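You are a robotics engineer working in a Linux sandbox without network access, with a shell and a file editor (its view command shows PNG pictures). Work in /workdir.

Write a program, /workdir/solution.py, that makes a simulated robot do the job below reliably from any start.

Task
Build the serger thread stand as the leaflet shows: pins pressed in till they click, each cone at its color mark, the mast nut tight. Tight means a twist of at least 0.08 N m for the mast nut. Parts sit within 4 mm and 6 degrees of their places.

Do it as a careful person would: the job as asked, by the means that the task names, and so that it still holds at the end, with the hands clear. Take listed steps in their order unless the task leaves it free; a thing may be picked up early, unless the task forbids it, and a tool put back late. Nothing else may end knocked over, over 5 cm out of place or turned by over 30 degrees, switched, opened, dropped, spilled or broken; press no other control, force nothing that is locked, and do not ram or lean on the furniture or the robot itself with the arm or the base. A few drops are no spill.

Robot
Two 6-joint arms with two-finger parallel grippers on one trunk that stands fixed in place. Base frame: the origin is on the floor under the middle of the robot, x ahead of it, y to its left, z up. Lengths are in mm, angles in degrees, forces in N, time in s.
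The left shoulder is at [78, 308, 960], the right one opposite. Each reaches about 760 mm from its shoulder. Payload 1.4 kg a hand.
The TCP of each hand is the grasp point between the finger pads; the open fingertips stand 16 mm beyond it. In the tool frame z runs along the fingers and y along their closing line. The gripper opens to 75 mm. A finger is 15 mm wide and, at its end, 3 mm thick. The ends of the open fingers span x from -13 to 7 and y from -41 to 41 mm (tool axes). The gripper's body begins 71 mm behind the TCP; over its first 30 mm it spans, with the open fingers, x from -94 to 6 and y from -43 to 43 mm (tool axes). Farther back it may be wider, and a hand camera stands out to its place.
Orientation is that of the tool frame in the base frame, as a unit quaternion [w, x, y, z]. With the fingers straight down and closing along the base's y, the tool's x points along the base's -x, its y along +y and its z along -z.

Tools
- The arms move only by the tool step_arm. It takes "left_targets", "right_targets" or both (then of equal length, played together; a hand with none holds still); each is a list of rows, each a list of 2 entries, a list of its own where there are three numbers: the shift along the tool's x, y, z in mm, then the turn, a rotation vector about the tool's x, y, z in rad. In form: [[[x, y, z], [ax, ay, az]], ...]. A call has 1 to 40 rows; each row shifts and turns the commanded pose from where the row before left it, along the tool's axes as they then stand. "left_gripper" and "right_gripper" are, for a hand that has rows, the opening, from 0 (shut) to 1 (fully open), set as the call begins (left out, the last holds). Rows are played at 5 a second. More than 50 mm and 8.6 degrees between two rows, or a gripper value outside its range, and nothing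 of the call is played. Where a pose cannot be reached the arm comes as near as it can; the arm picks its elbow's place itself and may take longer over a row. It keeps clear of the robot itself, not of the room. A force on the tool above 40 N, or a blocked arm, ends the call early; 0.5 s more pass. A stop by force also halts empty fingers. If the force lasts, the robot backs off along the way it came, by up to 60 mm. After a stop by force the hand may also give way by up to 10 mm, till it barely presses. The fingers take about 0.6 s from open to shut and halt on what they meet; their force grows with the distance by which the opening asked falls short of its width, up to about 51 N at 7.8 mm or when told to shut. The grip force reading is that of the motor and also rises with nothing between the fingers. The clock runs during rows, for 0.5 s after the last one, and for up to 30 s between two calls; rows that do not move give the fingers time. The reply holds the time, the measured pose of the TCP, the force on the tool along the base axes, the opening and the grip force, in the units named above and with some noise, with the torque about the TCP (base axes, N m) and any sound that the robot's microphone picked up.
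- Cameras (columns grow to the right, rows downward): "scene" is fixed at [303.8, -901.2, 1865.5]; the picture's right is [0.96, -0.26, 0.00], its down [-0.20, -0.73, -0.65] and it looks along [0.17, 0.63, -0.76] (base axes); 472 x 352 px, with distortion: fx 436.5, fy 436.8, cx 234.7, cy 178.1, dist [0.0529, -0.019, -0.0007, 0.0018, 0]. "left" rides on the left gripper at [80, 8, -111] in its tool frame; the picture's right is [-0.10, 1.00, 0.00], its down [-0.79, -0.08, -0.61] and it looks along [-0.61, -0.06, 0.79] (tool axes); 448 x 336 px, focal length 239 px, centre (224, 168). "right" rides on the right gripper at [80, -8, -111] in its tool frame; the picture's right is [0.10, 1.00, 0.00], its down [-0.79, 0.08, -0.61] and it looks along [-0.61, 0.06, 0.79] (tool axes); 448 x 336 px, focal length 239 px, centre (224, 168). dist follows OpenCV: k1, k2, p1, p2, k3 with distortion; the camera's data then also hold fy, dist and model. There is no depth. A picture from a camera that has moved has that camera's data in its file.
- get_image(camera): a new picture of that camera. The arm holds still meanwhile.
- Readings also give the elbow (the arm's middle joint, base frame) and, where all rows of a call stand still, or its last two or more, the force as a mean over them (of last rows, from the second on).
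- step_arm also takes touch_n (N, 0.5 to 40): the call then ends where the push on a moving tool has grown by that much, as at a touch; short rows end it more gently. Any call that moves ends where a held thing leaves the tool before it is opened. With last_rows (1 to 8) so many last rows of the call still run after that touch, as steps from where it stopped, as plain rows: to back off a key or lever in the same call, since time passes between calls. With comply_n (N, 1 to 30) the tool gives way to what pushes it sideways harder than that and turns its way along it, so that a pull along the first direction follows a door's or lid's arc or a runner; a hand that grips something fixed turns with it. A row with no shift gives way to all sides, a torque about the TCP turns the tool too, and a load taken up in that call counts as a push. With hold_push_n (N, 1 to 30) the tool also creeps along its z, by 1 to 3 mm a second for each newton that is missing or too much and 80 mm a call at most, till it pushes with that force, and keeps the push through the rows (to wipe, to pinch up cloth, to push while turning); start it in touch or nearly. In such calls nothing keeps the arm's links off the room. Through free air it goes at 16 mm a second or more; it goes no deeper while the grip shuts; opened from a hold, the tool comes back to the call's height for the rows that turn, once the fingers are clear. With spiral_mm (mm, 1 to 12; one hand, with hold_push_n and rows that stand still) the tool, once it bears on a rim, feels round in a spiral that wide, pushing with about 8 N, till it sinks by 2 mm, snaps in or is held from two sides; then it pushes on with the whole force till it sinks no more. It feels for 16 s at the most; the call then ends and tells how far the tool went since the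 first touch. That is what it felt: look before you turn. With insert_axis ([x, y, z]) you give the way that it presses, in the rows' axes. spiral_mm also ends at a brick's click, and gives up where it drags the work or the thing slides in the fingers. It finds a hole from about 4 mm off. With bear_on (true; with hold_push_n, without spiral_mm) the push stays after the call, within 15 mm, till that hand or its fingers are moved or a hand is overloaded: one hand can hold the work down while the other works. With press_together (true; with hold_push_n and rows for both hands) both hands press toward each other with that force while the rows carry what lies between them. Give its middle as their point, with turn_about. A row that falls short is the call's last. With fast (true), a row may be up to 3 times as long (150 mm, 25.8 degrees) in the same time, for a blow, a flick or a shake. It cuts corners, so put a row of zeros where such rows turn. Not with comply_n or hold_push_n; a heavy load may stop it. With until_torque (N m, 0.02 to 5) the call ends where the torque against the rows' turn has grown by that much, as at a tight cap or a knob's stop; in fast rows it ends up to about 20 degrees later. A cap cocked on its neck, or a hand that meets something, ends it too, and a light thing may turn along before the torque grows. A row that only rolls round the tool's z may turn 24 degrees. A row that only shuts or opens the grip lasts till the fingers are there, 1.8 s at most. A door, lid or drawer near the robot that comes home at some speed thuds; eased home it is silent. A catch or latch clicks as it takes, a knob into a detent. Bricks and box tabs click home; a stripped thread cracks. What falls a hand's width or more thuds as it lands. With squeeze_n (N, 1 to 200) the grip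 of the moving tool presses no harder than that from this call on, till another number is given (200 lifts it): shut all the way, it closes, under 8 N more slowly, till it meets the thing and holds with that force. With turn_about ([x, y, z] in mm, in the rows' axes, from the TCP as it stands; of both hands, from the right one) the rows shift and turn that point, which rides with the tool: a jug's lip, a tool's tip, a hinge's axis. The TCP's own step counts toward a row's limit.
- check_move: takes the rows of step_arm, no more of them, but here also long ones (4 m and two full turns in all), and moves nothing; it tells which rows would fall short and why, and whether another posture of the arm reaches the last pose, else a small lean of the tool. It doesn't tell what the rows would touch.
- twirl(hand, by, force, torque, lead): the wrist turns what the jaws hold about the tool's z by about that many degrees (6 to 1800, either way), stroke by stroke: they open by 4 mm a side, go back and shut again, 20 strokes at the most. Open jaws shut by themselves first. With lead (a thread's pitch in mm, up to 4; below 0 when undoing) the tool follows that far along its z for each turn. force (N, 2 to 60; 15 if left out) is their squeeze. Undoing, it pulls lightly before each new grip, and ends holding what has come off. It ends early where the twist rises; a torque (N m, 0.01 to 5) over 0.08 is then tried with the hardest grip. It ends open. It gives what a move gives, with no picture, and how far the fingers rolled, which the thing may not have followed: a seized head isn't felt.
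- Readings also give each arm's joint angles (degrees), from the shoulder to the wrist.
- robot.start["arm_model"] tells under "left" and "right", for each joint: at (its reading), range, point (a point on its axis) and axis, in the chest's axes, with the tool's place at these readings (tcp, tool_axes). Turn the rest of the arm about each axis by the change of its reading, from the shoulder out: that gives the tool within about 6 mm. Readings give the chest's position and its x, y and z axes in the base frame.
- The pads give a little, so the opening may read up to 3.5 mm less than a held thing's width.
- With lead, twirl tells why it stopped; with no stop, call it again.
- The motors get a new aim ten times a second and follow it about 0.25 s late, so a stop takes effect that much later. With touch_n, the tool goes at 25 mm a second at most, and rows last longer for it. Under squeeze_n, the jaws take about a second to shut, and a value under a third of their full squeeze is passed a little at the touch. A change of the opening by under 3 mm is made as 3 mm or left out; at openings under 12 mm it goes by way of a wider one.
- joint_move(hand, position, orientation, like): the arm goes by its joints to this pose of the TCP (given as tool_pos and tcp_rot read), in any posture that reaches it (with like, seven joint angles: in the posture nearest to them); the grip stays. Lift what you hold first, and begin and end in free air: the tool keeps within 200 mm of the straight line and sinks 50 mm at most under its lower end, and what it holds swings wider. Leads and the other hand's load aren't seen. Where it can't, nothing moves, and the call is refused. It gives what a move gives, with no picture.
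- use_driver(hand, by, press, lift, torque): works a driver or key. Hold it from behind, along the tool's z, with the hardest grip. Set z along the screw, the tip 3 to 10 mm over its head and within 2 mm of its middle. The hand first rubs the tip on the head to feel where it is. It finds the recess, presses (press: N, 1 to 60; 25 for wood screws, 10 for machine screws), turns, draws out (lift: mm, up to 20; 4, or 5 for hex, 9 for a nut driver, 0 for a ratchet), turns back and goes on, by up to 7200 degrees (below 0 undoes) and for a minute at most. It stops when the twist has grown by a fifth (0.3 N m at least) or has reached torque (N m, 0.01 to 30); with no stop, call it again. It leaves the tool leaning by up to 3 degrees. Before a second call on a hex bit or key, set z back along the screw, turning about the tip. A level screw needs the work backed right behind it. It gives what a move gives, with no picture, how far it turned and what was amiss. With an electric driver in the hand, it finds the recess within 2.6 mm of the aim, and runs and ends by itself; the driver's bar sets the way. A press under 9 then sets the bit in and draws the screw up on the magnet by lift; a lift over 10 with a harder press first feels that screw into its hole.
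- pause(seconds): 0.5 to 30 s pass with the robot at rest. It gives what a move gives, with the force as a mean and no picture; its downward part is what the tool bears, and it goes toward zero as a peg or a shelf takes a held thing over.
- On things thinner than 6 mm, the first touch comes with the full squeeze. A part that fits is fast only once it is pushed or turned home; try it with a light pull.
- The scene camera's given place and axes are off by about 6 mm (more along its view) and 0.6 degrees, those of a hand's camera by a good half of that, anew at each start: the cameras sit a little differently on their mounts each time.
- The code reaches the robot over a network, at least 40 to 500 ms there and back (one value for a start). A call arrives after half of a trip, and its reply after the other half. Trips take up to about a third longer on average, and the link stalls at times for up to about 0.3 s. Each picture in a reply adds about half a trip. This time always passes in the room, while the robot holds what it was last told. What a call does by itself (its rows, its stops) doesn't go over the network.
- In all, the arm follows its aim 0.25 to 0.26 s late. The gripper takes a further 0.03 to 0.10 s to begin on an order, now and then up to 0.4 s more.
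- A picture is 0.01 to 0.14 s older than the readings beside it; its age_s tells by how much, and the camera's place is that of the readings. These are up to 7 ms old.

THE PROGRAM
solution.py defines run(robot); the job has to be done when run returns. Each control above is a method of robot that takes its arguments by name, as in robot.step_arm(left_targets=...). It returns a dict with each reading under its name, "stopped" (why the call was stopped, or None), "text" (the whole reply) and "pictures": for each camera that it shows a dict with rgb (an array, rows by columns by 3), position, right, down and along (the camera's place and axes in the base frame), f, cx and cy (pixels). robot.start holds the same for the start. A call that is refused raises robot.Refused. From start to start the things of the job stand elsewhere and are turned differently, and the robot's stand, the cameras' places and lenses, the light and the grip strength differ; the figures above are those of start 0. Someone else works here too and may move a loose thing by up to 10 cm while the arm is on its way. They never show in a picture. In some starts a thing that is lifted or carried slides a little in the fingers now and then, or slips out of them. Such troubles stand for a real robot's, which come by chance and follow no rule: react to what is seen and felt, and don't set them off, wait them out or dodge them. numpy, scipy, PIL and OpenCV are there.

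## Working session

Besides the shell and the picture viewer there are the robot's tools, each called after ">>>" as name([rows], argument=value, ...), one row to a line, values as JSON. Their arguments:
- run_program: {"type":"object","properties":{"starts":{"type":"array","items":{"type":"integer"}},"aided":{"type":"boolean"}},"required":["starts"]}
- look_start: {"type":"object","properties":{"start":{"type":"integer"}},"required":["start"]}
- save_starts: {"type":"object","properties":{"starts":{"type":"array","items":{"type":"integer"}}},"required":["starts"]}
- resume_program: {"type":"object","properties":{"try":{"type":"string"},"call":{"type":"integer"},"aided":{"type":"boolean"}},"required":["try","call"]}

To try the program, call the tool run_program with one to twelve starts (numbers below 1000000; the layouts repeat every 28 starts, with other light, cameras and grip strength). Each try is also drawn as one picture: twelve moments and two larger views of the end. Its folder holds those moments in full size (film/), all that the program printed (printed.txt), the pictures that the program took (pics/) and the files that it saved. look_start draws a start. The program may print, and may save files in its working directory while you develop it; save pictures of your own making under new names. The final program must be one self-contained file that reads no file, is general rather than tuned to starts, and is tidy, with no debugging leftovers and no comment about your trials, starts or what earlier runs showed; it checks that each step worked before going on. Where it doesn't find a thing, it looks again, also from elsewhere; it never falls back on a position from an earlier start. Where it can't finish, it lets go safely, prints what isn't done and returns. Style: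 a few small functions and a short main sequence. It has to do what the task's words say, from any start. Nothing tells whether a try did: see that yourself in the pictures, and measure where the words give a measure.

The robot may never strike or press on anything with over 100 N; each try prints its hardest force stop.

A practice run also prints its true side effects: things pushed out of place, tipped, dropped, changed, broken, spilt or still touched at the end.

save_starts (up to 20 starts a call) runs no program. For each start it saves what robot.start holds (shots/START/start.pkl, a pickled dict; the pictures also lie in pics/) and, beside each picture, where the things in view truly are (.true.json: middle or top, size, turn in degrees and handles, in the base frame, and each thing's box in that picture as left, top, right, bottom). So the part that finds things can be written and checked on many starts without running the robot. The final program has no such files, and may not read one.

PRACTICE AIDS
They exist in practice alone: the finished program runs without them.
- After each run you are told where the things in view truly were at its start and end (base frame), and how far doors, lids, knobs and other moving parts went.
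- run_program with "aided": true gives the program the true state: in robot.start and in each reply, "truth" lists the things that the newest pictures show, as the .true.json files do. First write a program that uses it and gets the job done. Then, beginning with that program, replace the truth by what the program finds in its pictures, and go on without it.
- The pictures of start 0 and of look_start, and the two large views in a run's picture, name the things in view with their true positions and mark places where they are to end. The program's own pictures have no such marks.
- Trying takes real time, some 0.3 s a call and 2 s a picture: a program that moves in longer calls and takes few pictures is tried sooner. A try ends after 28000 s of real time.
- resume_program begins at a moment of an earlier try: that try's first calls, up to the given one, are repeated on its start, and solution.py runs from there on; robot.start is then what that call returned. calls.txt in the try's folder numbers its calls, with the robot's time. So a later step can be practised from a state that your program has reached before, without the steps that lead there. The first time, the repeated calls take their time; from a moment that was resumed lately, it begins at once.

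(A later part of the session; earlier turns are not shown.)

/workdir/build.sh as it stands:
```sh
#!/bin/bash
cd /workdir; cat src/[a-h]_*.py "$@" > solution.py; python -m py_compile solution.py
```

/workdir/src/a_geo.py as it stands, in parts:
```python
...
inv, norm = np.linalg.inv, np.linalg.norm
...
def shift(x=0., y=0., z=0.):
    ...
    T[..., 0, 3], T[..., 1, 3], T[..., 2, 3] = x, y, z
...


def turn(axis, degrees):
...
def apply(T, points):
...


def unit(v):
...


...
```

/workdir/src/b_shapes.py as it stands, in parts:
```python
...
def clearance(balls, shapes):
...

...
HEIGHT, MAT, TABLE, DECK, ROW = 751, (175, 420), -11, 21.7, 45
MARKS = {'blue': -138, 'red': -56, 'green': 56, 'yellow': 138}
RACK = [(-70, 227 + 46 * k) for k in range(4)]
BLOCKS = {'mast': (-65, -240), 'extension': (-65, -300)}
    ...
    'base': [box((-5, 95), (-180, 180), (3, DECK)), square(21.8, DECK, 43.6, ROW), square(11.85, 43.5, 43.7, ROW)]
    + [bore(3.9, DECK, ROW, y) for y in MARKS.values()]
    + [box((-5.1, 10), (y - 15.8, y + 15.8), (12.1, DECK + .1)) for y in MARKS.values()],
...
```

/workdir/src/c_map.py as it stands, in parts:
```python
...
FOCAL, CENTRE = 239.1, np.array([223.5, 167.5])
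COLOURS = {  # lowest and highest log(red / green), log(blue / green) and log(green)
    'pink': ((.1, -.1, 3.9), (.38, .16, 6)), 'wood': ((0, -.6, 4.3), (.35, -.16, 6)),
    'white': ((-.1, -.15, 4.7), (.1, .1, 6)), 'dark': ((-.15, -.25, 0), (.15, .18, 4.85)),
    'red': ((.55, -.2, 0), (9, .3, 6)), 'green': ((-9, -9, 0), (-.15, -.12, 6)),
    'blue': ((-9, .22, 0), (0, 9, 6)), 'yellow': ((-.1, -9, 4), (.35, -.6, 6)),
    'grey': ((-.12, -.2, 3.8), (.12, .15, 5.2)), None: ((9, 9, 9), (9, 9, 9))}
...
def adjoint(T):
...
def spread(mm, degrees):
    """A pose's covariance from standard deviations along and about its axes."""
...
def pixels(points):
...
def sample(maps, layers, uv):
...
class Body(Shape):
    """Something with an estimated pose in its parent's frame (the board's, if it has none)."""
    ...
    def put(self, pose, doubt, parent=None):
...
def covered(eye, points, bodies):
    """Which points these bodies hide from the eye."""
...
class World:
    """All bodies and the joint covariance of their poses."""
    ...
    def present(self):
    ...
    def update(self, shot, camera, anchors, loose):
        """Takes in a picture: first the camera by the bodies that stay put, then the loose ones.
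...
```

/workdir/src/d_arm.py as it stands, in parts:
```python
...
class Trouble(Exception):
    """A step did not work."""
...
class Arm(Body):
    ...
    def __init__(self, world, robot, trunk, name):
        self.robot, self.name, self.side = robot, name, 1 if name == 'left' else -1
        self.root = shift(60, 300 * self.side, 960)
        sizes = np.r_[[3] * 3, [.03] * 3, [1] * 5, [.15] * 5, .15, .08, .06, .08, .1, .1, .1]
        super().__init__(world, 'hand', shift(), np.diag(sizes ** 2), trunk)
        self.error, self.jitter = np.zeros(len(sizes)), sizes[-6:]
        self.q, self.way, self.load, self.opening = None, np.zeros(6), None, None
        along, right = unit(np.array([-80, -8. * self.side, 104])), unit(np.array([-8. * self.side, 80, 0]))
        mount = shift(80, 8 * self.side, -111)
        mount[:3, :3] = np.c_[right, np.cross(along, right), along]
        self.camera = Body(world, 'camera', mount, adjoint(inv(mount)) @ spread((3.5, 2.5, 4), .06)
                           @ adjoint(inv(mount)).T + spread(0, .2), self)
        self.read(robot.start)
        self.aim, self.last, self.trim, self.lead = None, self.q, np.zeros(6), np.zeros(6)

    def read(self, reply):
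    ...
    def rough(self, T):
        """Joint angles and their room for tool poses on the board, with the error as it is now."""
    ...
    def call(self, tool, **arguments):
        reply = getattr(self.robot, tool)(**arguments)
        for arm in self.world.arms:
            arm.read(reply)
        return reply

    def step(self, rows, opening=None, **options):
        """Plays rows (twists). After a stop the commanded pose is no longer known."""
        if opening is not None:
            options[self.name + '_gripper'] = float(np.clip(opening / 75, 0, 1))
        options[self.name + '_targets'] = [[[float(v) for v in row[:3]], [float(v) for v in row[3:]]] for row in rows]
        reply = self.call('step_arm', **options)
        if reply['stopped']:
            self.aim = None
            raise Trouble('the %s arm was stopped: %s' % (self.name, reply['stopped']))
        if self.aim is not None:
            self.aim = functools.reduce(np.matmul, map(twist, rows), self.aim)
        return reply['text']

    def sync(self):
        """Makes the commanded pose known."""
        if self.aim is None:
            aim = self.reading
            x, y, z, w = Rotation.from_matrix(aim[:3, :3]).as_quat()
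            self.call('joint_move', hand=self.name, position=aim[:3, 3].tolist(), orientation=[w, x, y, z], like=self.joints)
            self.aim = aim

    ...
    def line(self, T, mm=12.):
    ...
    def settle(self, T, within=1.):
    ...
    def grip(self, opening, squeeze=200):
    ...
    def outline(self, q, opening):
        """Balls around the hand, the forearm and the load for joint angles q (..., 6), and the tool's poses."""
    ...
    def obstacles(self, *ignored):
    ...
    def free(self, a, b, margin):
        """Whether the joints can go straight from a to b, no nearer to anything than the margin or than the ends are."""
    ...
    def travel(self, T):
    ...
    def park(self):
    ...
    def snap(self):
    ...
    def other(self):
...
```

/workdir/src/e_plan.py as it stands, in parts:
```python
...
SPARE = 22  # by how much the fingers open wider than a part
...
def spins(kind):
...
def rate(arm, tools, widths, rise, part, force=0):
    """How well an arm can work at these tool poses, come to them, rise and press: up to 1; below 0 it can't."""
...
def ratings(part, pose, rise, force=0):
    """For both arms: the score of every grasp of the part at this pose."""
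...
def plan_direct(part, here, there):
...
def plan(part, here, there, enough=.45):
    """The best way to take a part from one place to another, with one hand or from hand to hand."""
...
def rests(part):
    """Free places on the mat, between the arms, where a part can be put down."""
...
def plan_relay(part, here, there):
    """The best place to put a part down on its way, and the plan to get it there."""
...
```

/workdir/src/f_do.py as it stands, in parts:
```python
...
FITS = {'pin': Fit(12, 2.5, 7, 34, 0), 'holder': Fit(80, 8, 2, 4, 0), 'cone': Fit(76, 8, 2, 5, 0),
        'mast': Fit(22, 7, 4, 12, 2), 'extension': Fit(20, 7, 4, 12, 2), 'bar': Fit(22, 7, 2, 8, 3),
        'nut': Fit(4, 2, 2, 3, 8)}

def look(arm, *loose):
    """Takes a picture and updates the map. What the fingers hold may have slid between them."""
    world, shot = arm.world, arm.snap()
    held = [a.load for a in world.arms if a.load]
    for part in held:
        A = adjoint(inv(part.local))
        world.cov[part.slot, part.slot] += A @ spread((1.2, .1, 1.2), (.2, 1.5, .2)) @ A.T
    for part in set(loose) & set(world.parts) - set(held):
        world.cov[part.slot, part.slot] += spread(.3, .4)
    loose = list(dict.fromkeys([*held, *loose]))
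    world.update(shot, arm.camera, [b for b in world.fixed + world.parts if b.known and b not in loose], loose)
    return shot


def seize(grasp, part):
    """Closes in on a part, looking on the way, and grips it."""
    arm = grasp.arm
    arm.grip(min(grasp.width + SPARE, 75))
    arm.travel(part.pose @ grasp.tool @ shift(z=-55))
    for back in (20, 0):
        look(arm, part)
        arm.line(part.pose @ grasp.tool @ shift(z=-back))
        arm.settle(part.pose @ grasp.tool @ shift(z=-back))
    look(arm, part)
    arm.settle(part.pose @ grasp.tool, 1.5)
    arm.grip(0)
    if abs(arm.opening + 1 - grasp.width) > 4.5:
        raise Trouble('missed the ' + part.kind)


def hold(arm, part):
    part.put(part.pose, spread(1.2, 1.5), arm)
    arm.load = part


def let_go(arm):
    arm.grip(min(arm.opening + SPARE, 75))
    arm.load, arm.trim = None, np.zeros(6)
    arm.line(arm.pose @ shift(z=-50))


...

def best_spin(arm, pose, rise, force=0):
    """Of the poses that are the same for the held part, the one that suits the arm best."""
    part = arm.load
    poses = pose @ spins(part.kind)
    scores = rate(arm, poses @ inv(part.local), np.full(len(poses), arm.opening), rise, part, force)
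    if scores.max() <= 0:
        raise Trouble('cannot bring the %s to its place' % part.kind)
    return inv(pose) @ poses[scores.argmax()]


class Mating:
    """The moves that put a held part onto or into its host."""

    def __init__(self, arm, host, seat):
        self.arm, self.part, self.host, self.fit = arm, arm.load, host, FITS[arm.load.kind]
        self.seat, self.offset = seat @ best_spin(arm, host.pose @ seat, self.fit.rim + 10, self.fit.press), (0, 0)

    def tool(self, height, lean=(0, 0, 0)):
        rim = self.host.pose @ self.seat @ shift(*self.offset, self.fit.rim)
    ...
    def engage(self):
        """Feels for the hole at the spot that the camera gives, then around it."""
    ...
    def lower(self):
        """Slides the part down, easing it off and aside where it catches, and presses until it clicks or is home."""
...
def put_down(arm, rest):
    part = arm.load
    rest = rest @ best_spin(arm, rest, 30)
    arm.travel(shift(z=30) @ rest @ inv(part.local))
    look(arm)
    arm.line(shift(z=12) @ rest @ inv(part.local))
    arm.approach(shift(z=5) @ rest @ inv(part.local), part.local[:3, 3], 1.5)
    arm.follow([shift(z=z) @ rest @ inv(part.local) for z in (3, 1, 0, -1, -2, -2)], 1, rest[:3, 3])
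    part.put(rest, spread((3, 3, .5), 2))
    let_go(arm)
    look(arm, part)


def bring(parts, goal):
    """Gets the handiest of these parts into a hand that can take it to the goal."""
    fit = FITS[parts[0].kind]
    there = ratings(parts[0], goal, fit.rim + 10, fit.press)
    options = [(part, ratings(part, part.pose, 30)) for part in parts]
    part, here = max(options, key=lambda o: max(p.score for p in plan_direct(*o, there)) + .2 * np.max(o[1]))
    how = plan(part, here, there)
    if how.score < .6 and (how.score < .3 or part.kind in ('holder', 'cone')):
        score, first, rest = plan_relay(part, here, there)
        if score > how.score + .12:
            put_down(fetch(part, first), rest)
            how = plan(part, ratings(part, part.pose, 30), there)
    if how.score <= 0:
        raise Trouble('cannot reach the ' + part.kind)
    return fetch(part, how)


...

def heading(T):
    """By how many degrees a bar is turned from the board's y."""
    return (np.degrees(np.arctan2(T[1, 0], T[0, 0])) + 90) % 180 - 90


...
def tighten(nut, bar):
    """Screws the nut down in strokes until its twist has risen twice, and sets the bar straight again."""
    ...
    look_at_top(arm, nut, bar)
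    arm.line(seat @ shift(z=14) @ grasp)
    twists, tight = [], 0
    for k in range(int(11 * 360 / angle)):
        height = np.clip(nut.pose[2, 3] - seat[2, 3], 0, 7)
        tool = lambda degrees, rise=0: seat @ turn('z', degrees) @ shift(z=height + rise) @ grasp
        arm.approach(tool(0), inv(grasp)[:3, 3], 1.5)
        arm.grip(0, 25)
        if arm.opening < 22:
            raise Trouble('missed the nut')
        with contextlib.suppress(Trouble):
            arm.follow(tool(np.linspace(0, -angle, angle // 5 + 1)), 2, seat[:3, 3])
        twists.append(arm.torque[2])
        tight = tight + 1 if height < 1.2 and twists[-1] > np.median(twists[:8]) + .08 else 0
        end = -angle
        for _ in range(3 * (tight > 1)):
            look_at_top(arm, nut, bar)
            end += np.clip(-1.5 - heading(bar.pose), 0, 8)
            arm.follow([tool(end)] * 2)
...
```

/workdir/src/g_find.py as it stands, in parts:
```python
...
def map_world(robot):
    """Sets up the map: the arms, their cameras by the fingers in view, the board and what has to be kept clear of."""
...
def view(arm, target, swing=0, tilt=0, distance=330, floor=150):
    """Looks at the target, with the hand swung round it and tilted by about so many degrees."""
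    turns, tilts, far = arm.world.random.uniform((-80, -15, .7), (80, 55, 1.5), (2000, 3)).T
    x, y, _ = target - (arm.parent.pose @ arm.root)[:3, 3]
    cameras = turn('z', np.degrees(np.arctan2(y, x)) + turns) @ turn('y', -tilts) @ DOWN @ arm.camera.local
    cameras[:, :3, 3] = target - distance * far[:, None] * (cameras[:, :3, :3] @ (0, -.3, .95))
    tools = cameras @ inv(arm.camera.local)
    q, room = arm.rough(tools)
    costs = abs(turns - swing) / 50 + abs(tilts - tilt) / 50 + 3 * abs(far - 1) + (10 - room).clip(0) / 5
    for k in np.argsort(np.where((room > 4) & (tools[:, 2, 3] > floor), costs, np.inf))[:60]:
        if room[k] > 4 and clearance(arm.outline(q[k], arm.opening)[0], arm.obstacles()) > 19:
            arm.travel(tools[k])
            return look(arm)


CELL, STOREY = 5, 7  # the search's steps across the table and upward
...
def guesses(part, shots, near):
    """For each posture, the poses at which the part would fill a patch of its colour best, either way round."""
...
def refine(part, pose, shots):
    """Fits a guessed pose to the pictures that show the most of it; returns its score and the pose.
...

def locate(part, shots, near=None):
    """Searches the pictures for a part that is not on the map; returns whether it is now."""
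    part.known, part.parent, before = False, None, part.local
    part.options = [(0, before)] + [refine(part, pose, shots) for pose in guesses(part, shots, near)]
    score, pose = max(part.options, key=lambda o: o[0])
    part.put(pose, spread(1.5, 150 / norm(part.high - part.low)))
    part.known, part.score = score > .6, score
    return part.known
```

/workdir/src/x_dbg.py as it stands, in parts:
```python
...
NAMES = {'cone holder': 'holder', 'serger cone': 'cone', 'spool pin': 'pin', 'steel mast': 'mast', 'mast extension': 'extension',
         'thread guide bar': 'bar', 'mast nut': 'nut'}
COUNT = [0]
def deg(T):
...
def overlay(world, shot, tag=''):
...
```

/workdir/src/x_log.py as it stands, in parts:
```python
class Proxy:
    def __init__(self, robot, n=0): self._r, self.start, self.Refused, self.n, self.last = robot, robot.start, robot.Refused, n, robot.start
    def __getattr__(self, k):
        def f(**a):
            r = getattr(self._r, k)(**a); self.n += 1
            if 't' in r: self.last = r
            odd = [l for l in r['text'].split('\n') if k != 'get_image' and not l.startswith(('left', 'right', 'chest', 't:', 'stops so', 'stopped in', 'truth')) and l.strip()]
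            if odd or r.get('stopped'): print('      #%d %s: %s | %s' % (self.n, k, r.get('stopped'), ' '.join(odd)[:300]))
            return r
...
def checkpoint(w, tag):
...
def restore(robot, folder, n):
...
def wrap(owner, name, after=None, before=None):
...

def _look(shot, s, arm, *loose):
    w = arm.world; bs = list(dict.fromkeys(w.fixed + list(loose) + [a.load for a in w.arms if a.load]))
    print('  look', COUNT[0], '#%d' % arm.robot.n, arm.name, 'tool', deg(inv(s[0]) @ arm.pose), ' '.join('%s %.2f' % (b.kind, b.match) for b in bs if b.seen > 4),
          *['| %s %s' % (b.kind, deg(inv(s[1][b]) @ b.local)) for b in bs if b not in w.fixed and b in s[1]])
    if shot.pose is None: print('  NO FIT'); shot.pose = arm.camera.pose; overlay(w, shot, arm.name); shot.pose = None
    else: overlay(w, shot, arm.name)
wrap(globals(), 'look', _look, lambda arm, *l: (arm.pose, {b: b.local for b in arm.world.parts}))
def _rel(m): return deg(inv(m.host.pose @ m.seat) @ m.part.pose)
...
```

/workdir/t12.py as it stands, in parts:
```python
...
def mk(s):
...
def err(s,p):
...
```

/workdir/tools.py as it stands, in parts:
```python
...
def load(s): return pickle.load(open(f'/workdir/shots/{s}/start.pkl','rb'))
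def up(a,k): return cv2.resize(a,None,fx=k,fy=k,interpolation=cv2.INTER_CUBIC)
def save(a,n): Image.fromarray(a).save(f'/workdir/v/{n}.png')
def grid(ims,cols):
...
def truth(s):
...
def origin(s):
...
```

View /workdir/start0/pics/000_scene.png

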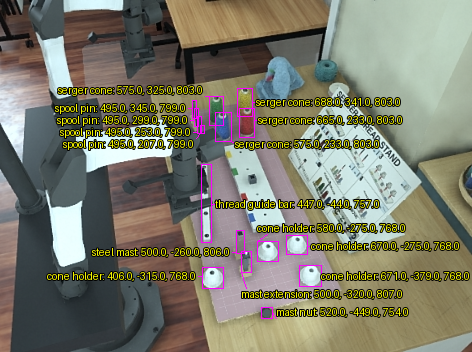

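```bash
cd /workdir; mkdir -p old/src3; cp src/*.py old/src3/; python - <<'EOF'
import re
def sub(path, a, b, n=1):
    s=open(path).read(); assert s.count(a)>=1, (path,a); open(path,'w').write(s.replace(a,b) if n==0 else s.replace(a,b,n))

# shapes: holes instead of marks
sub('src/b_shapes.py', "MARKS = {'blue': -138, 'red': -56, 'green': 56, 'yellow': 138}", "HOLES, THREADS = (-56, 56, -138, 138), ('red', 'green', 'blue', 'yellow')")
sub('src/b_shapes.py', "MARKS.values()", "HOLES", 0)

# arm: refusals are troubles
sub('src/d_arm.py', """        reply = getattr(self.robot, tool)(**arguments)
""", """        try:
            reply = getattr(self.robot, tool)(**arguments)
        except self.robot.Refused as refusal:
            raise Trouble('the %s arm refused: %s' % (self.name, refusal))
""")
sub('src/d_arm.py', "self.q, self.way, self.load, self.opening = None, np.zeros(6), None, None", "self.q, self.way, self.load, self.span, self.opening = None, np.zeros(6), None, 0, None")

s=open('src/f_do.py').read()
a=s.index('def look(arm'); b=s.index('def best_spin')
s=s[:a]+'''def look(arm, *loose):
    """Takes a picture and updates the map. What the fingers hold may have slid between them, a little or far."""
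    world, shot = arm.world, arm.snap()
    held = [a.load for a in world.arms if a.load]
    for part in set(loose) & set(world.parts) - set(held):
        world.cov[part.slot, part.slot] += spread(.3, .4)
    loose = list(dict.fromkeys([*held, *loose]))
    for size in 1, 5:
        for part in held:
            A = adjoint(inv(part.local))
            world.cov[part.slot, part.slot] += A @ spread((1.2, .1, 1.2), (.2, 1.5, .2)) @ A.T * size ** 2
        world.update(shot, arm.camera, [b for b in world.fixed + world.parts if b.known and b not in loose], loose)
        if not any(part.seen > 15 and part.match < .45 for part in held):
            break
    return shot


def watch(arm, part):
    """Looks at a part and its neighbours. Those that are no longer where they were are taken off the map."""
    if look(arm, part).pose is None:
        raise Trouble('cannot make out the scene round the ' + part.kind)
    near = [p for p in arm.world.parts if p.known and not (p.done or p.parent) and norm((p.pose - part.pose)[:3, 3]) < 170]
    moved = [p for p in near if p.seen > 15 and p.match < .3]
    for p in moved:
        p.known = False
    if moved:
        raise Trouble('a %s has moved' % moved[0].kind)


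def seize(grasp, part):
    """Closes in on a part, from above and looking on the way, and grips it."""
    arm = grasp.arm
    arm.grip(min(grasp.width + SPARE, 75))
    above = shift(z=np.array([80, 60, 40])) @ part.pose @ grasp.tool @ shift(z=-55)
    q, room = arm.rough(above)
    for pose in above[(room > 2) & (clearance(arm.outline(q, 75)[0], arm.obstacles()) > 19) & (part.parent is None)][:1]:
        arm.travel(pose)
        watch(arm, part)
    arm.travel(part.pose @ grasp.tool @ shift(z=-55))
    for back in (20, 0):
        watch(arm, part)
        arm.line(part.pose @ grasp.tool @ shift(z=-back))
        arm.settle(part.pose @ grasp.tool @ shift(z=-back))
    watch(arm, part)
    arm.settle(part.pose @ grasp.tool, 1.5)
    arm.grip(0)
    if abs(arm.opening + 1 - grasp.width) > 4.5:
        part.known = part.parent is not None
        raise Trouble('missed the ' + part.kind)
    part.put(part.pose, spread(1.2, 1.5), arm)
    arm.load, arm.span = part, arm.opening


def let_go(arm):
    arm.load, arm.trim = None, np.zeros(6)
    arm.grip(min(max(arm.opening, arm.span) + SPARE, 75))
    arm.line(arm.pose @ shift(z=-50))


def fetch(part, how):
    """Picks a part up and, if the plan says so, hands it over. Returns the arm that holds it."""
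    arm = how.first.arm
    arm.other.park()
    seize(how.first, part)
    arm.line(shift(z=35) @ arm.pose, 7)
    look(arm)
    if how.second:
        arm.travel(how.meeting @ inv(part.local))
        look(arm)
        seize(how.second, part)
        let_go(arm)
        arm.park()
        arm = arm.other
        look(arm)
    return arm


'''+s[b:]
a=s.index('def bring('); b=s.index('def heading(')
s=s[:a]+'''def unload(arm):
    """Puts what a hand holds down on a free place."""
    for rest in rests(arm.load):
        if suits(arm, rest, 30)[0] > 0:
            return put_down(arm, rest)
    raise Trouble('no place to put the %s down' % arm.load.kind)


def bring(parts, goal):
    """Gets the handiest of these parts into a hand that can take it to the goal."""
    fit = FITS[parts[0].kind]
    there = ratings(parts[0], goal, fit.rim + 10, fit.press)
    options = [(part, ratings(part, part.pose, 30)) for part in parts]
    part, here = max(options, key=lambda o: max(p.score for p in plan_direct(*o, there)) + .2 * np.max(o[1]))
    how = plan(part, here, there)
    if how.score < .6 and (how.score < .3 or part.kind in ('holder', 'cone')):
        score, first, rest = plan_relay(part, here, there)
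        if score > how.score + .12:
            put_down(fetch(part, first), rest)
            how = plan(part, ratings(part, part.pose, 30), there)
    if how.score <= 0:
        raise Trouble('cannot reach the ' + part.kind)
    return fetch(part, how)


def sits(part, goal):
    miss = inv(goal) @ part.pose
    return norm(miss[:2, 3]) < 3.5 and -8 < miss[2, 3] < 3.5 and miss[2, 2] > np.cos(np.radians(6))


def mount(arm, host, seat):
    """Puts the held part on its seat, lets go and sees that it sits there."""
    part, mating = arm.load, Mating(arm, host, seat)
    mating.engage()
    mating.lower()
    part.put(host.pose @ mating.seat, spread(.7, .7))
    let_go(arm)
    watch(arm, part)
    if not sits(part, host.pose @ seat):
        raise Trouble('the %s does not sit right' % part.kind)


'''+s[b:]
a=s.index('def best_spin'); b=s.index('class Mating')
s=s[:a]+'''def suits(arm, pose, rise, force=0):
    """Of the poses that are the same for the held part: how well the best one suits the arm, and its turn."""
    part = arm.load
    scores = rate(arm, pose @ spins(part.kind) @ inv(part.local), np.full(len(spins(part.kind)), arm.opening), rise, part, force)
    return scores.max(), spins(part.kind)[scores.argmax()]


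'''+s[b:]
s=s.replace("self.seat, self.offset = seat @ best_spin(arm, host.pose @ seat, self.fit.rim + 10, self.fit.press), (0, 0)",
"""score, spin = suits(arm, host.pose @ seat, self.fit.rim + 10, self.fit.press)
        self.seat, self.offset = seat @ spin, (0, 0)
        if score <= 0:
            unload(arm)
            raise Trouble('cannot bring the %s to its place with this grip' % self.part.kind)""")
s=s.replace("rest = rest @ best_spin(arm, rest, 30)","""score, spin = suits(arm, rest, 30)
    if score <= 0:
        raise Trouble('cannot put the %s down there' % part.kind)
    rest = rest @ spin""")
s=s.replace("""    let_go(arm)
    look(arm, part)


def unload""","""    let_go(arm)
    watch(arm, part)


def unload""")
open('src/f_do.py','w').write(s)

s=open('src/g_find.py').read()
a=s.index('def locate(')
s=s[:a]+'''def locate(part, shots, near=None, hints=()):
    """Searches the pictures for a part; returns whether it is on the map now."""
    part.known, before = False, part.local
    options = [refine(part, pose, shots) for pose in (*hints, *guesses(part, shots, near))] if shots else []
    score, pose = max([(.3, before), *options], key=lambda o: o[0])
    if part.kind == 'bar' and pose[2, 2] < 0:
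        pose = pose @ shift(z=part.high[2]) @ turn('y', 180)
    part.put(pose, spread(1.5, 150 / norm(part.high - part.low)))
    part.known = score > .6
    return part.known


def bore_shows(nut, shot):
    """Above 0 if a picture shows the nut's bore on the face where the map has it, below 0 if on the other one."""
    T = inv(shot.pose) @ nut.pose
    eye = inv(T)[:3, 3]
    z = nut.high[2] * (eye[2] > 0)
    disc, ring = grid(range(-3, 4), range(-3, 4), [z]), apply(turn('z', np.arange(0, 360, 30)), [(7.5, 0, z)])[:, 0]
    inner, outer = (sample(shot.rgb.mean(2)[None], 0, pixels(apply(T, points))) for points in (disc, ring))
    dark = np.clip(.7 - np.percentile(inner, 15) / (np.percentile(outer, 30) + 1), -.25, .5)
    return max(abs(unit(eye - (0, 0, z))[2]) - .35, 0) * (-dark if z else dark)


def read_marks(world, shots):
    """The colour of the mark at each hole."""
    points, votes = grid([2], np.add.outer(HOLES, (-8, 0, 8)).ravel(), [DECK + .5]), 0
    for shot in shots:
        seen = apply(inv(shot.pose), points)
        shown = (abs(pixels(seen) - CENTRE) < CENTRE).all(1) & ~covered(shot.pose[:3, 3], points, world.present())
        votes += np.array([sample(shot.colours, list(COLOURS).index(c), pixels(seen)) * shown for c in THREADS])
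    votes = votes.reshape(4, 4, 3).sum(2)
    return [THREADS[k] for k in max(itertools.permutations(range(4)), key=lambda order: votes[order, range(4)].sum())]


SPOTS = [(-70, 170, 0), (20, 310, -40), (220, 300, -10), (80, 330, 35),
         (-70, -150, 0), (20, -300, 40), (130, -330, 0), (-60, -380, -30)]


def survey(world, vary=0):
    """Pictures of the whole table."""
    shots = []
    for x, y, swing in SPOTS + vary * world.random.normal(size=(len(SPOTS), 3)):
        arm = world.arms[int(y < 0)]
        arm.other.park()
        shots.append(view(arm, np.array([x, y, 0]), swing, vary))
    return [shot for shot in shots if shot]


def circle(part, distance, floor):
    """Pictures of a part's place from four sides."""
    world, target = part.world, apply(part.pose, [part.middle])[0]
    arm = world.arms[int(target[1] < world.trunk.pose[1, 3])]
    arm.other.park()
    shots = [view(arm, target, swing, tilt, distance, floor) for swing, tilt in ((-60, 30), (0, 0), (0, 35), (60, 30))]
    return [shot for shot in shots if shot]


def search(part, *hints):
    """Looks for a part round the place where it was last, then all over the table. The nut is seen from close by."""
    for attempt in range(4):
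        hints = (part.pose, *hints)
        if attempt:
            locate(part, survey(part.world, 12 * attempt))
            part.known = False
        elif part.pose[2, 3] > 100:
            part.local = shift(z=40 - part.pose[2, 3]) @ part.pose
        found = locate(part, circle(part, 300, 150), part.pose[:3, 3], hints)
        if found and part.kind == 'nut':
            shots = circle(part, 150, 35)
            found = locate(part, shots, part.pose[:3, 3], [part.pose])
            if sum(bore_shows(part, shot) for shot in shots) < 0:
                part.local = part.pose @ shift(z=part.high[2]) @ turn('x', 180)
        if found:
            return
    raise Trouble('cannot find the ' + part.kind)
'''
s=s.replace("""            arm.travel(tools[k])
            return look(arm)
""","""            arm.travel(tools[k])
            shot = look(arm)
            return None if shot.pose is None else shot
""")
open('src/g_find.py','w').write(s)

open('src/h_main.py','w').write('''

# ---------------------------------------------------------------- the job

def take_stock(world, shots):
    """Puts the parts on the map; returns the colours of the marks."""
    racked = [('pin', shift(*xy, 2)) for xy in RACK] + [(kind, shift(*xy)) for kind, xy in BLOCKS.items()]
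    world.parts += [Body(world, kind, pose, spread(.5, .5)) for kind, pose in racked]
    shots = shots + survey(world)
    for kind, colour in [('cone', c) for c in THREADS] + [('bar', 'white')] + [('holder', 'white')] * 4 + [('nut', 'dark')]:
        part = Body(world, kind, shift(), spread(0, 0))
        part.colour = colour
        world.parts.append(part)
        locate(part, shots)
    return read_marks(world, shots)


def get_clear(world):
    """After a trouble: notes what has left the fingers, opens the empty hands and takes both hands up."""
    for arm in world.arms:
        arm.step(np.zeros((3, 6)))
        part = arm.load
        if part and part.parent is arm and abs(arm.opening - arm.span) > 6:
            part.put(part.pose, spread(0, 0))
            part.known = False
    for arm in sorted(world.arms, key=lambda a: bool(a.load and a.load.parent is a)):
        if not (arm.load and arm.load.parent is arm) and clearance(arm.outline(arm.q, arm.opening)[0], world.parts) < 15:
            let_go(arm)
        elif arm.load and arm.load.parent is not arm:
            arm.load = None
        arm.trim, arm.aim = np.zeros(6), None
        poses = shift(z=np.arange(110, 0, -10)) @ arm.pose
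        for pose, q, room in zip(poses, *arm.rough(poses)):
            if room > 1 and pose[2, 3] < 290 and (arm.load or arm.free(arm.q, q, 2)):
                arm.line(pose, 6)
                break


def persist(step, world, *arguments):
    """Does a step, and tries it again from a safe place if it goes wrong."""
    for _ in range(6):
        try:
            return step(world, *arguments)
        except Trouble as trouble:
            print('Trouble:', trouble)
            with contextlib.suppress(Trouble):
                get_clear(world)
    raise Trouble('too many tries at one step')


def install(world, kind, host, seat, colour=None):
    """Puts a part of this kind on its seat, which is given in the host's frame, and returns it."""
    parts = [p for p in world.parts if p.kind == kind and not p.done and colour in (None, p.colour)]
    arm = next((a for a in world.arms if a.load), None)
    if not arm:
        for part in world.parts:
            if not part.known:
                search(part, *[host.pose @ seat] * (part in parts))
    if arm or not any(sits(part, host.pose @ seat) for part in parts):
        mount(arm or bring(parts, host.pose @ seat), host, seat)
    part = next(p for p in parts if sits(p, host.pose @ seat))
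    part.done = True
    return part


def fasten(world, extension, bar):
    nut = next(p for p in world.parts if p.kind == 'nut')
    install(world, 'nut', extension, shift(z=107.8))
    nut.done = False
    tighten(nut, bar)
    nut.done = True


def build(world, colours):
    pins = [persist(install, world, 'pin', world.fixed[2], shift(ROW, y, DECK - 12)) for y in HOLES]
    for pin in pins:
        persist(install, world, 'holder', pin, shift(z=12))
    for pin, colour in zip(pins, colours):
        persist(install, world, 'cone', pin, shift(z=15.9), colour)
    mast = persist(install, world, 'mast', world.fixed[2], shift(ROW, 0, 22))
    extension = persist(install, world, 'extension', mast, shift(z=90))
    lengthwise = turn('z', -90 * round(np.degrees(np.arctan2(extension.pose[1, 0], extension.pose[0, 0])) / 90))
    bar = persist(install, world, 'bar', extension, shift(z=89.8) @ lengthwise)
    world.parts[-1].known = False
    persist(fasten, world, extension, bar)


def withdraw(world):
    """Puts down what the hands still hold and takes them away."""
    for arm in world.arms:
        with contextlib.suppress(Trouble):
            if arm.load:
                unload(arm)
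        with contextlib.suppress(Trouble):
            arm.park()


def run(robot):
    try:
        world, shots = map_world(robot)
    except Trouble as trouble:
        return print('Nothing is done:', trouble)
    try:
        build(world, take_stock(world, shots))
        print('The stand is built.')
    except Trouble as trouble:
        print('Gave up: %s. Not in place or not tight: %s.' % (trouble, ', '.join(p.kind for p in world.parts if not p.done)))
    withdraw(world)
''')
EOF
cat t12.py; cat tools.py | head -40
```

```text
import sys,time
exec(''.join(open('src/'+f).read() for f in ('a_geo.py','b_shapes.py','c_map.py','d_arm.py','e_plan.py','f_do.py','g_find.py','x_dbg.py')))
import tools as tl
def mk(s):
    rec=pickle.load(open(glob.glob(f'runs/02[23]_start{s}/rec.pkl')[0],'rb')); w=World()
    w.fixed=[fixture(w,k,SHAPES[k]) for k in ('mat','racks','base')]
    w.parts=[Body(w,'pin',shift(*xy,2),spread(.5,.5)) for xy in RACK]+[Body(w,k,shift(*xy),spread(.5,.5)) for k,xy in BLOCKS.items()]
    shots=[]
    for r in rec:
        sh=Shot(r['rgb']); sh.pose=r['pose']; sh.tag=r['tag']; sh.hands=[]
        for T,o in r['hands']:
            h=Shape(hand(o)); h.kind='hand'; h.pose=T; sh.hands.append(h)
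        shots.append(sh)
    return w,shots
def err(s,p):
    c=apply(p.pose,[p.middle])[0]; ts=[t for t in tl.truth(s%28) if NAMES.get(t['name'])==p.kind]
    t=min(ts,key=lambda t:norm(t['centre']-tl.origin(s%28)-c))
    return '%.1fmm %.0f/%.0f'%(norm(t['centre']-tl.origin(s%28)-c),np.degrees(np.arccos(p.pose[2,2].clip(-1,1))),t['tilt'])
if __name__=='__main__':
  for s in map(int,sys.argv[1:]):
    w,shots=mk(s); t0=time.time(); out=[]
    for kind,col in [('cone',c) for c in MARKS]+[('bar',0)]+[('holder',0)]*5+[('nut',0)]*2:
        p=Body(w,kind,shift(),spread(0,0)); w.parts.append(p)
        if col: p.colour=col
        locate(p,[x for x in shots if x.tag=='survey'])
        alt=[sc for sc,T in p.options if T[2,2]*p.pose[2,2]<.5 and abs(T[2,2]-p.pose[2,2])>.5 and norm(apply(T,[p.middle])-apply(p.pose,[p.middle]))<40]
        out.append('%s %.2f(%.2f) %s'%((col or kind)[:3],p.score,max(alt+[0]),err(s,p))+(' AT %s'%p.pose[:2,3].round() if float(err(s,p).split('mm')[0])>30 else ''))
    print(s,'%.0fs'%(time.time()-t0),' | '.join(out),flush=True)
import pickle, json, numpy as np, cv2
from PIL import Image
def load(s): return pickle.load(open(f'/workdir/shots/{s}/start.pkl','rb'))
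def up(a,k): return cv2.resize(a,None,fx=k,fy=k,interpolation=cv2.INTER_CUBIC)
def save(a,n): Image.fromarray(a).save(f'/workdir/v/{n}.png')
def grid(ims,cols):
    h=max(i.shape[0] for i in ims); w=max(i.shape[1] for i in ims)
    rows=(len(ims)+cols-1)//cols
    o=np.zeros((rows*h,cols*w,3),np.uint8)
    for k,i in enumerate(ims): o[k//cols*h:k//cols*h+i.shape[0],k%cols*w:k%cols*w+i.shape[1]]=i
    return o
def truth(s):
    out={}
    for c in ('scene','left','right'):
        for t in json.load(open(f'/workdir/shots/{s}/pics/000_{c}.true.json'))['things']:
            out[(t['name'],tuple(t.get('centre',t.get('top'))))]=t
    return [out[k] for k in sorted(out)]
def origin(s):
    for t in truth(s):
        if t['name']=='steel mast': return np.array([t['centre'][0]+65,t['centre'][1]+240,751.])
def proj(c,P):
    d=np.asarray(P,float)-c['position']; z=d@c['along']; x=d@c['right']/z; y=d@c['down']/z
    if c.get('dist') is not None:
        k1,k2,p1,p2,k3=c['dist']; r=x*x+y*y; g=1+k1*r+k2*r*r
        x,y=x*g+2*p1*x*y+p2*(r+2*x*x),y*g+p1*(r+2*y*y)+2*p2*x*y
    return np.stack([c['cx']+c['f']*x,c['cy']+c.get('fy',c['f'])*y],-1)
def rect(c,x0,x1,y0,y1,z,k=1):
    X,Y=np.meshgrid(np.arange(x1,x0,-1/k),np.arange(y1,y0,-1/k),indexing='ij')
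    uv=proj(c,np.stack([X,Y,X*0+z],-1)).astype(np.float32)-.5
    return cv2.remap(c['rgb'],uv[...,0],uv[...,1],cv2.INTER_CUBIC)
```

```bash
cd /workdir; python - <<'EOF'
def sub(path, a, b, n=1):
    s=open(path).read(); assert s.count(a)>=1, (path,a); open(path,'w').write(s.replace(a,b) if n==0 else s.replace(a,b,n))
sub('src/f_do.py', """    arm = grasp.arm
    arm.grip(min(grasp.width + SPARE, 75))
""", """    arm = grasp.arm
    arm.span = grasp.width
    arm.grip(arm.span + SPARE)
""")
sub('src/f_do.py', "    arm.load, arm.span = part, arm.opening\n", "    arm.load = part\n")
sub('src/f_do.py', "arm.grip(min(max(arm.opening, arm.span) + SPARE, 75))", "arm.grip(max(arm.opening + 4, arm.span + SPARE))")
sub('src/f_do.py', """    arm.other.park()
    arm.grip(27 + SPARE)
""", """    arm.other.park()
    arm.span = 27
    arm.grip(27 + SPARE)
""")
sub('src/f_do.py', """        if arm.opening < 22:
""", """        if arm.opening < 22:
            nut.known = False
""")
sub('src/d_arm.py', """        if reply['stopped']:
            self.aim = None
            raise Trouble('the %s arm was stopped: %s' % (self.name, reply['stopped']))
""", """        if reply['stopped'] or self.has_dropped():
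            self.aim = None
            raise Trouble('the %s arm was stopped: %s' % (self.name, reply['stopped'] or 'its hand is empty'))
""")
sub('src/d_arm.py', """    def sync(self):""", """    def has_dropped(self):
        return self.load and self.opening < self.span / 2

    def sync(self):""")
sub('src/g_find.py', """        elif part.pose[2, 3] > 100:
            part.local = shift(z=40 - part.pose[2, 3]) @ part.pose
""", "")
s=open('src/h_main.py').read()
a=s.index('def get_clear'); b=s.index('def persist')
s=s[:a]+'''def get_clear(world):
    """After a trouble: notes what has left the fingers, opens the empty hands and takes both hands up."""
    world.arms[0].call('pause', seconds=1)
    for arm in sorted(world.arms, key=lambda a: bool(a.load)):
        arm.trim = np.zeros(6)
        if arm.has_dropped():
            arm.load.put(arm.load.pose, spread(0, 0))
            arm.load.known, arm.load = False, None
        if not arm.load and clearance(arm.outline(arm.q, arm.opening)[0], world.parts) < 15:
            let_go(arm)
        poses = shift(z=np.arange(110, 0, -10)) @ arm.pose
        for pose, q, room in zip(poses, *arm.rough(poses)):
            if room > 1 and pose[2, 3] < 290 and (arm.load or arm.free(arm.q, q, 2)):
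                arm.line(pose, 6)
                break


'''+s[b:]
open('src/h_main.py','w').write(s)

s=open('src/x_log.py').read()
s=s.replace("""            if 't' in r: self.last = r
""","""            if 't' in r: self.last = r
            if 'truth' in r: self.truth = r['truth']
""").replace("self._r, self.start, self.Refused, self.n, self.last = robot, robot.start, robot.Refused, n, robot.start","self._r, self.start, self.Refused, self.n, self.last, self.truth = robot, robot.start, robot.Refused, n, robot.start, []")
a=s.index('def _look('); b=s.index("wrap(globals(), 'look', ")
s=s[:a]+'''def terr(b):
    w = b.world; ts = [t for t in w.arms[0].robot.truth if NAMES.get(t['name']) == b.kind and 'centre' in t]
    if not ts or w.o is None: return -1
    return min(norm(t['centre'] - w.o - apply(b.pose, [b.middle])[0]) for t in ts)
def _look(shot, s, arm, *loose):
    w = arm.world; bs = list(dict.fromkeys(w.fixed + list(loose) + [a.load for a in w.arms if a.load]))
    print('  look', COUNT[0], '#%d' % arm.robot.n, arm.name, 'tool', deg(inv(s[0]) @ arm.pose), ' '.join('%s %.2f' % (b.kind, b.match) for b in w.fixed if b.seen > 4),
          *['| %s m%.2f s%.0f e%.1f %s' % (b.kind, b.match, b.seen, terr(b), deg(inv(s[1][b]) @ b.local)) for b in bs if b not in w.fixed and b in s[1]],
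          *['| low %s%s m%.2f s%.0f e%.1f' % (b.kind, '*' * b.done, b.match, b.seen, terr(b)) for b in w.parts if b.known and b not in bs and b.seen > 10 and b.match < .45])
    if shot.pose is None: print('  NO FIT'); shot.pose = arm.camera.pose; overlay(w, shot, arm.name); shot.pose = None
    else: overlay(w, shot, arm.name)
'''+s[b:]
s+='''SCORES = []
wrap(globals(), 'refine', lambda r, s, *a: SCORES.append(r[0]))
def _locate(r, s, part, shots, *a, **k):
    print(' locate', part.kind, part.colour, r, np.sort(SCORES)[::-1][:3], apply(part.pose, [part.middle])[0].round(), 'axis', part.pose[:3, 2], 'e%.1f' % terr(part)); SCORES.clear()
wrap(globals(), 'locate', _locate)
wrap(globals(), 'read_marks', lambda r, s, *a: print(' marks', r))
wrap(globals(), 'bore_shows', lambda r, s, *a: print('    bore %.2f' % r))
'''
open('src/x_log.py','w').write(s)
open('src/x_run.py','w').write('''
RESUME = None
_run, _persist, _map, _stock, STEP = run, persist, map_world, take_stock, [0]
def persist(step, w, *a):
    STEP[0] += 1
    if STEP[0] <= len(w.results): return w.results[STEP[0] - 1]
    checkpoint(w, 'step %d' % STEP[0])
    w.results.append(_persist(step, w, *a)); return w.results[-1]
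def map_world(robot):
    if RESUME: return restore(robot, *RESUME), None
    World.o = None
    w, shots = _map(Proxy(robot)); w.results = []
    m = [t['centre'] for t in robot.start.get('truth', []) if t['name'] == 'steel mast']
    w.o = np.array([m[0][0] + 65, m[0][1] + 240, 751.]) if m else None
    return w, shots
def take_stock(w, shots):
    if not RESUME: w.colours = _stock(w, shots)
    return w.colours
def run(robot):
    try: _run(robot)
    except Exception: traceback.print_exc(file=sys.stdout)
    for _ in range(2500): print(end=' ')
''')
EOF
./build.sh src/x_dbg.py src/x_log.py src/x_run.py
export OMP_NUM_THREADS=1 OPENBLAS_NUM_THREADS=1
sed -i 's/for c in MARKS/for c in THREADS/' t12.py
cat > t16.py <<'EOF'
from t12 import *
for s in (0,2,5,6,8,9,12,15,16,18,22,24):
    w,shots=mk(s); print(s,read_marks(w,[x for x in shots if x.tag in('survey','start')]))
for s in (28,33,36,44,48,50):
    w,shots=mk(s); ns=[x for x in shots if x.tag=='nut']
    p=Body(w,'nut',shift(),spread(0,0)); w.parts.append(p)
    t=[t for t in tl.truth(s%28) if t['name']=='mast nut'][0]
    print(s,locate(p,ns,t['centre']-tl.origin(s%28)),err(s,p),np.array([bore_shows(p,x) for x in ns]))
EOF
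python t16.py
```

```text
0 ['red', 'green', 'blue', 'yellow']
2 ['red', 'green', 'blue', 'yellow']
5 ['red', 'green', 'blue', 'yellow']
6 ['red', 'green', 'blue', 'yellow']
8 ['red', 'green', 'blue', 'yellow']
9 ['red', 'green', 'blue', 'yellow']
12 ['red', 'green', 'blue', 'yellow']
15 ['red', 'green', 'blue', 'yellow']
16 ['red', 'green', 'blue', 'yellow']
18 ['red', 'green', 'blue', 'yellow']
22 ['red', 'green', 'blue', 'yellow']
24 ['red', 'green', 'blue', 'yellow']
28 True 0.5mm 152/35 [-0.04 -0.08 -0.01 -0.1 ]
33 True 1.9mm 89/90 [ 0.17 -0.    0.    0.02]
36 True 0.9mm 38/35 [0.   0.06 0.   0.09]
44 True 1.5mm 92/90 [0.21 0.   0.   0.01]
48 True 1.1mm 38/35 [0.   0.06 0.   0.11]
50 True 1.2mm 89/90 [ 0.2  -0.    0.    0.04]
```

```bash
cd /workdir; export OMP_NUM_THREADS=1 OPENBLAS_NUM_THREADS=1; cat > t17.py <<'EOF'
from t12 import *
for s in range(28):
    o=tl.origin(s)
    for t in tl.truth(s):
        if t['name']=='serger cone' and (t['tilt']>5 or t['centre'][0]-o[0]>170): print(s,o,np.array(t['centre']),t['tilt'],t['yaw'],'dist %.0f'%norm(np.array(t['centre'][:2])-(60,300)))
for s in (6,15):
    w,shots=mk(s)
    for col in THREADS:
        p=Body(w,'cone',shift(),spread(0,0)); w.parts.append(p); p.colour=col
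        locate(p,[x for x in shots if x.tag=='survey']); print(s,col,p.pose[:3,3]+tl.origin(s),p.pose[:3,2])
EOF
python t17.py
```

```text
2 [465.  80. 751.] [740. 326. 763.] 95 83.0 dist 680
3 [415.  30. 751.] [675. 360. 763.] 95 -90.0 dist 618
4 [415. -20. 751.] [682. 264. 763.] 95 93.0 dist 623
5 [465. -20. 751.] [735. 322. 763.] 95 79.0 dist 675
6 [515.  80. 751.] [793. 357. 763.] 95 -106.0 dist 735
7 [465. 130. 751.] [737. 463. 763.] 95 -97.0 dist 696
8 [415. -20. 751.] [680. 285. 763.] 95 103.0 dist 620
10 [415. -20. 751.] [682. 250. 763.] 95 75.0 dist 624
11 [465.  80. 751.] [721. 425. 763.] 95 93.0 dist 673
12 [515.  80. 751.] [689. 429. 803.] 0 93.0 dist 642
15 [515.  80. 751.] [787. 413. 763.] 95 78.0 dist 736
16 [565. -70. 751.] [739. 256. 803.] 0 104.0 dist 680
18 [465. -20. 751.] [670. 273. 792.] 0 -92.0 dist 611
22 [465.  30. 751.] [721. 262. 763.] 95 96.0 dist 662
24 [515.  30. 751.] [718. 368. 792.] 0 63.0 dist 662
27 [465.  80. 751.] [727. 364. 763.] 95 -91.0 dist 670
6 red [606.39 311.44 750.82] [-0.01  0.    1.  ]
6 green [548.62 442.23 751.15] [-0.01 -0.01  1.  ]
6 blue [507.16 336.48 751.4 ] [-0.01  0.    1.  ]
6 yellow [740.68 368.98 766.94] [ 0.98 -0.2  -0.07]
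15 red [616.39 333.7  750.76] [-0.02 -0.    1.  ]
15 green [501.22 426.41 751.72] [-0.01 -0.    1.  ]
15 blue [525.98 333.01 750.8 ] [-0.01  0.    1.  ]
15 yellow [736.7  409.44 767.73] [ 0.99  0.07 -0.09]
```

>>> look_start(start=6)

```text
t: 0.0
left_tool_pos: [305.1, 135.5, 1003.6]
left_tcp_rot: [-0.001, 0.0, 1.0, -0.003]
left_contact_force: [0.0, 0.6, 0.3]
left_wrist_torque: [0.02, -0.01, -0.02]
left_opening: 74.9
left_finger_force: 0.0
left_joint angles: [29.5, 13.4, 0.0, 84.2, 82.3, 89.7, 29.5]
left_elbow: [131.1, 260.0, 1217.0]
right_tool_pos: [263.0, -459.1, 1028.4]
right_tcp_rot: [0.001, 0.003, 1.0, -0.008]
right_contact_force: [0.7, 0.7, 0.3]
right_wrist_torque: [-0.01, -0.02, 0.01]
right_opening: 74.9
right_finger_force: 0.2
right_joint angles: [-32.4, 5.1, 0.0, 88.2, 86.2, 90.7, -32.1]
right_elbow: [97.1, -323.1, 1223.2]
chest position: [0.1, -0.2, 959.9]
chest axes: [[1.0, 0.0, 0.0], [0.0, 1.0, 0.0], [0.0, 0.0, 1.0]]
pictures: runs/024_start6/pics/000_scene.png, runs/024_start6/pics/000_right.png, runs/024_start6/pics/000_left.png
```

```bash
cd /workdir; python - <<'EOF'
from tools import *
a=[up(load(s)['pictures']['scene']['rgb'][20:220,150:420],3) for s in (6,15)]
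save(grid(a,2),'a')
EOF
```

```text
(no output)
```

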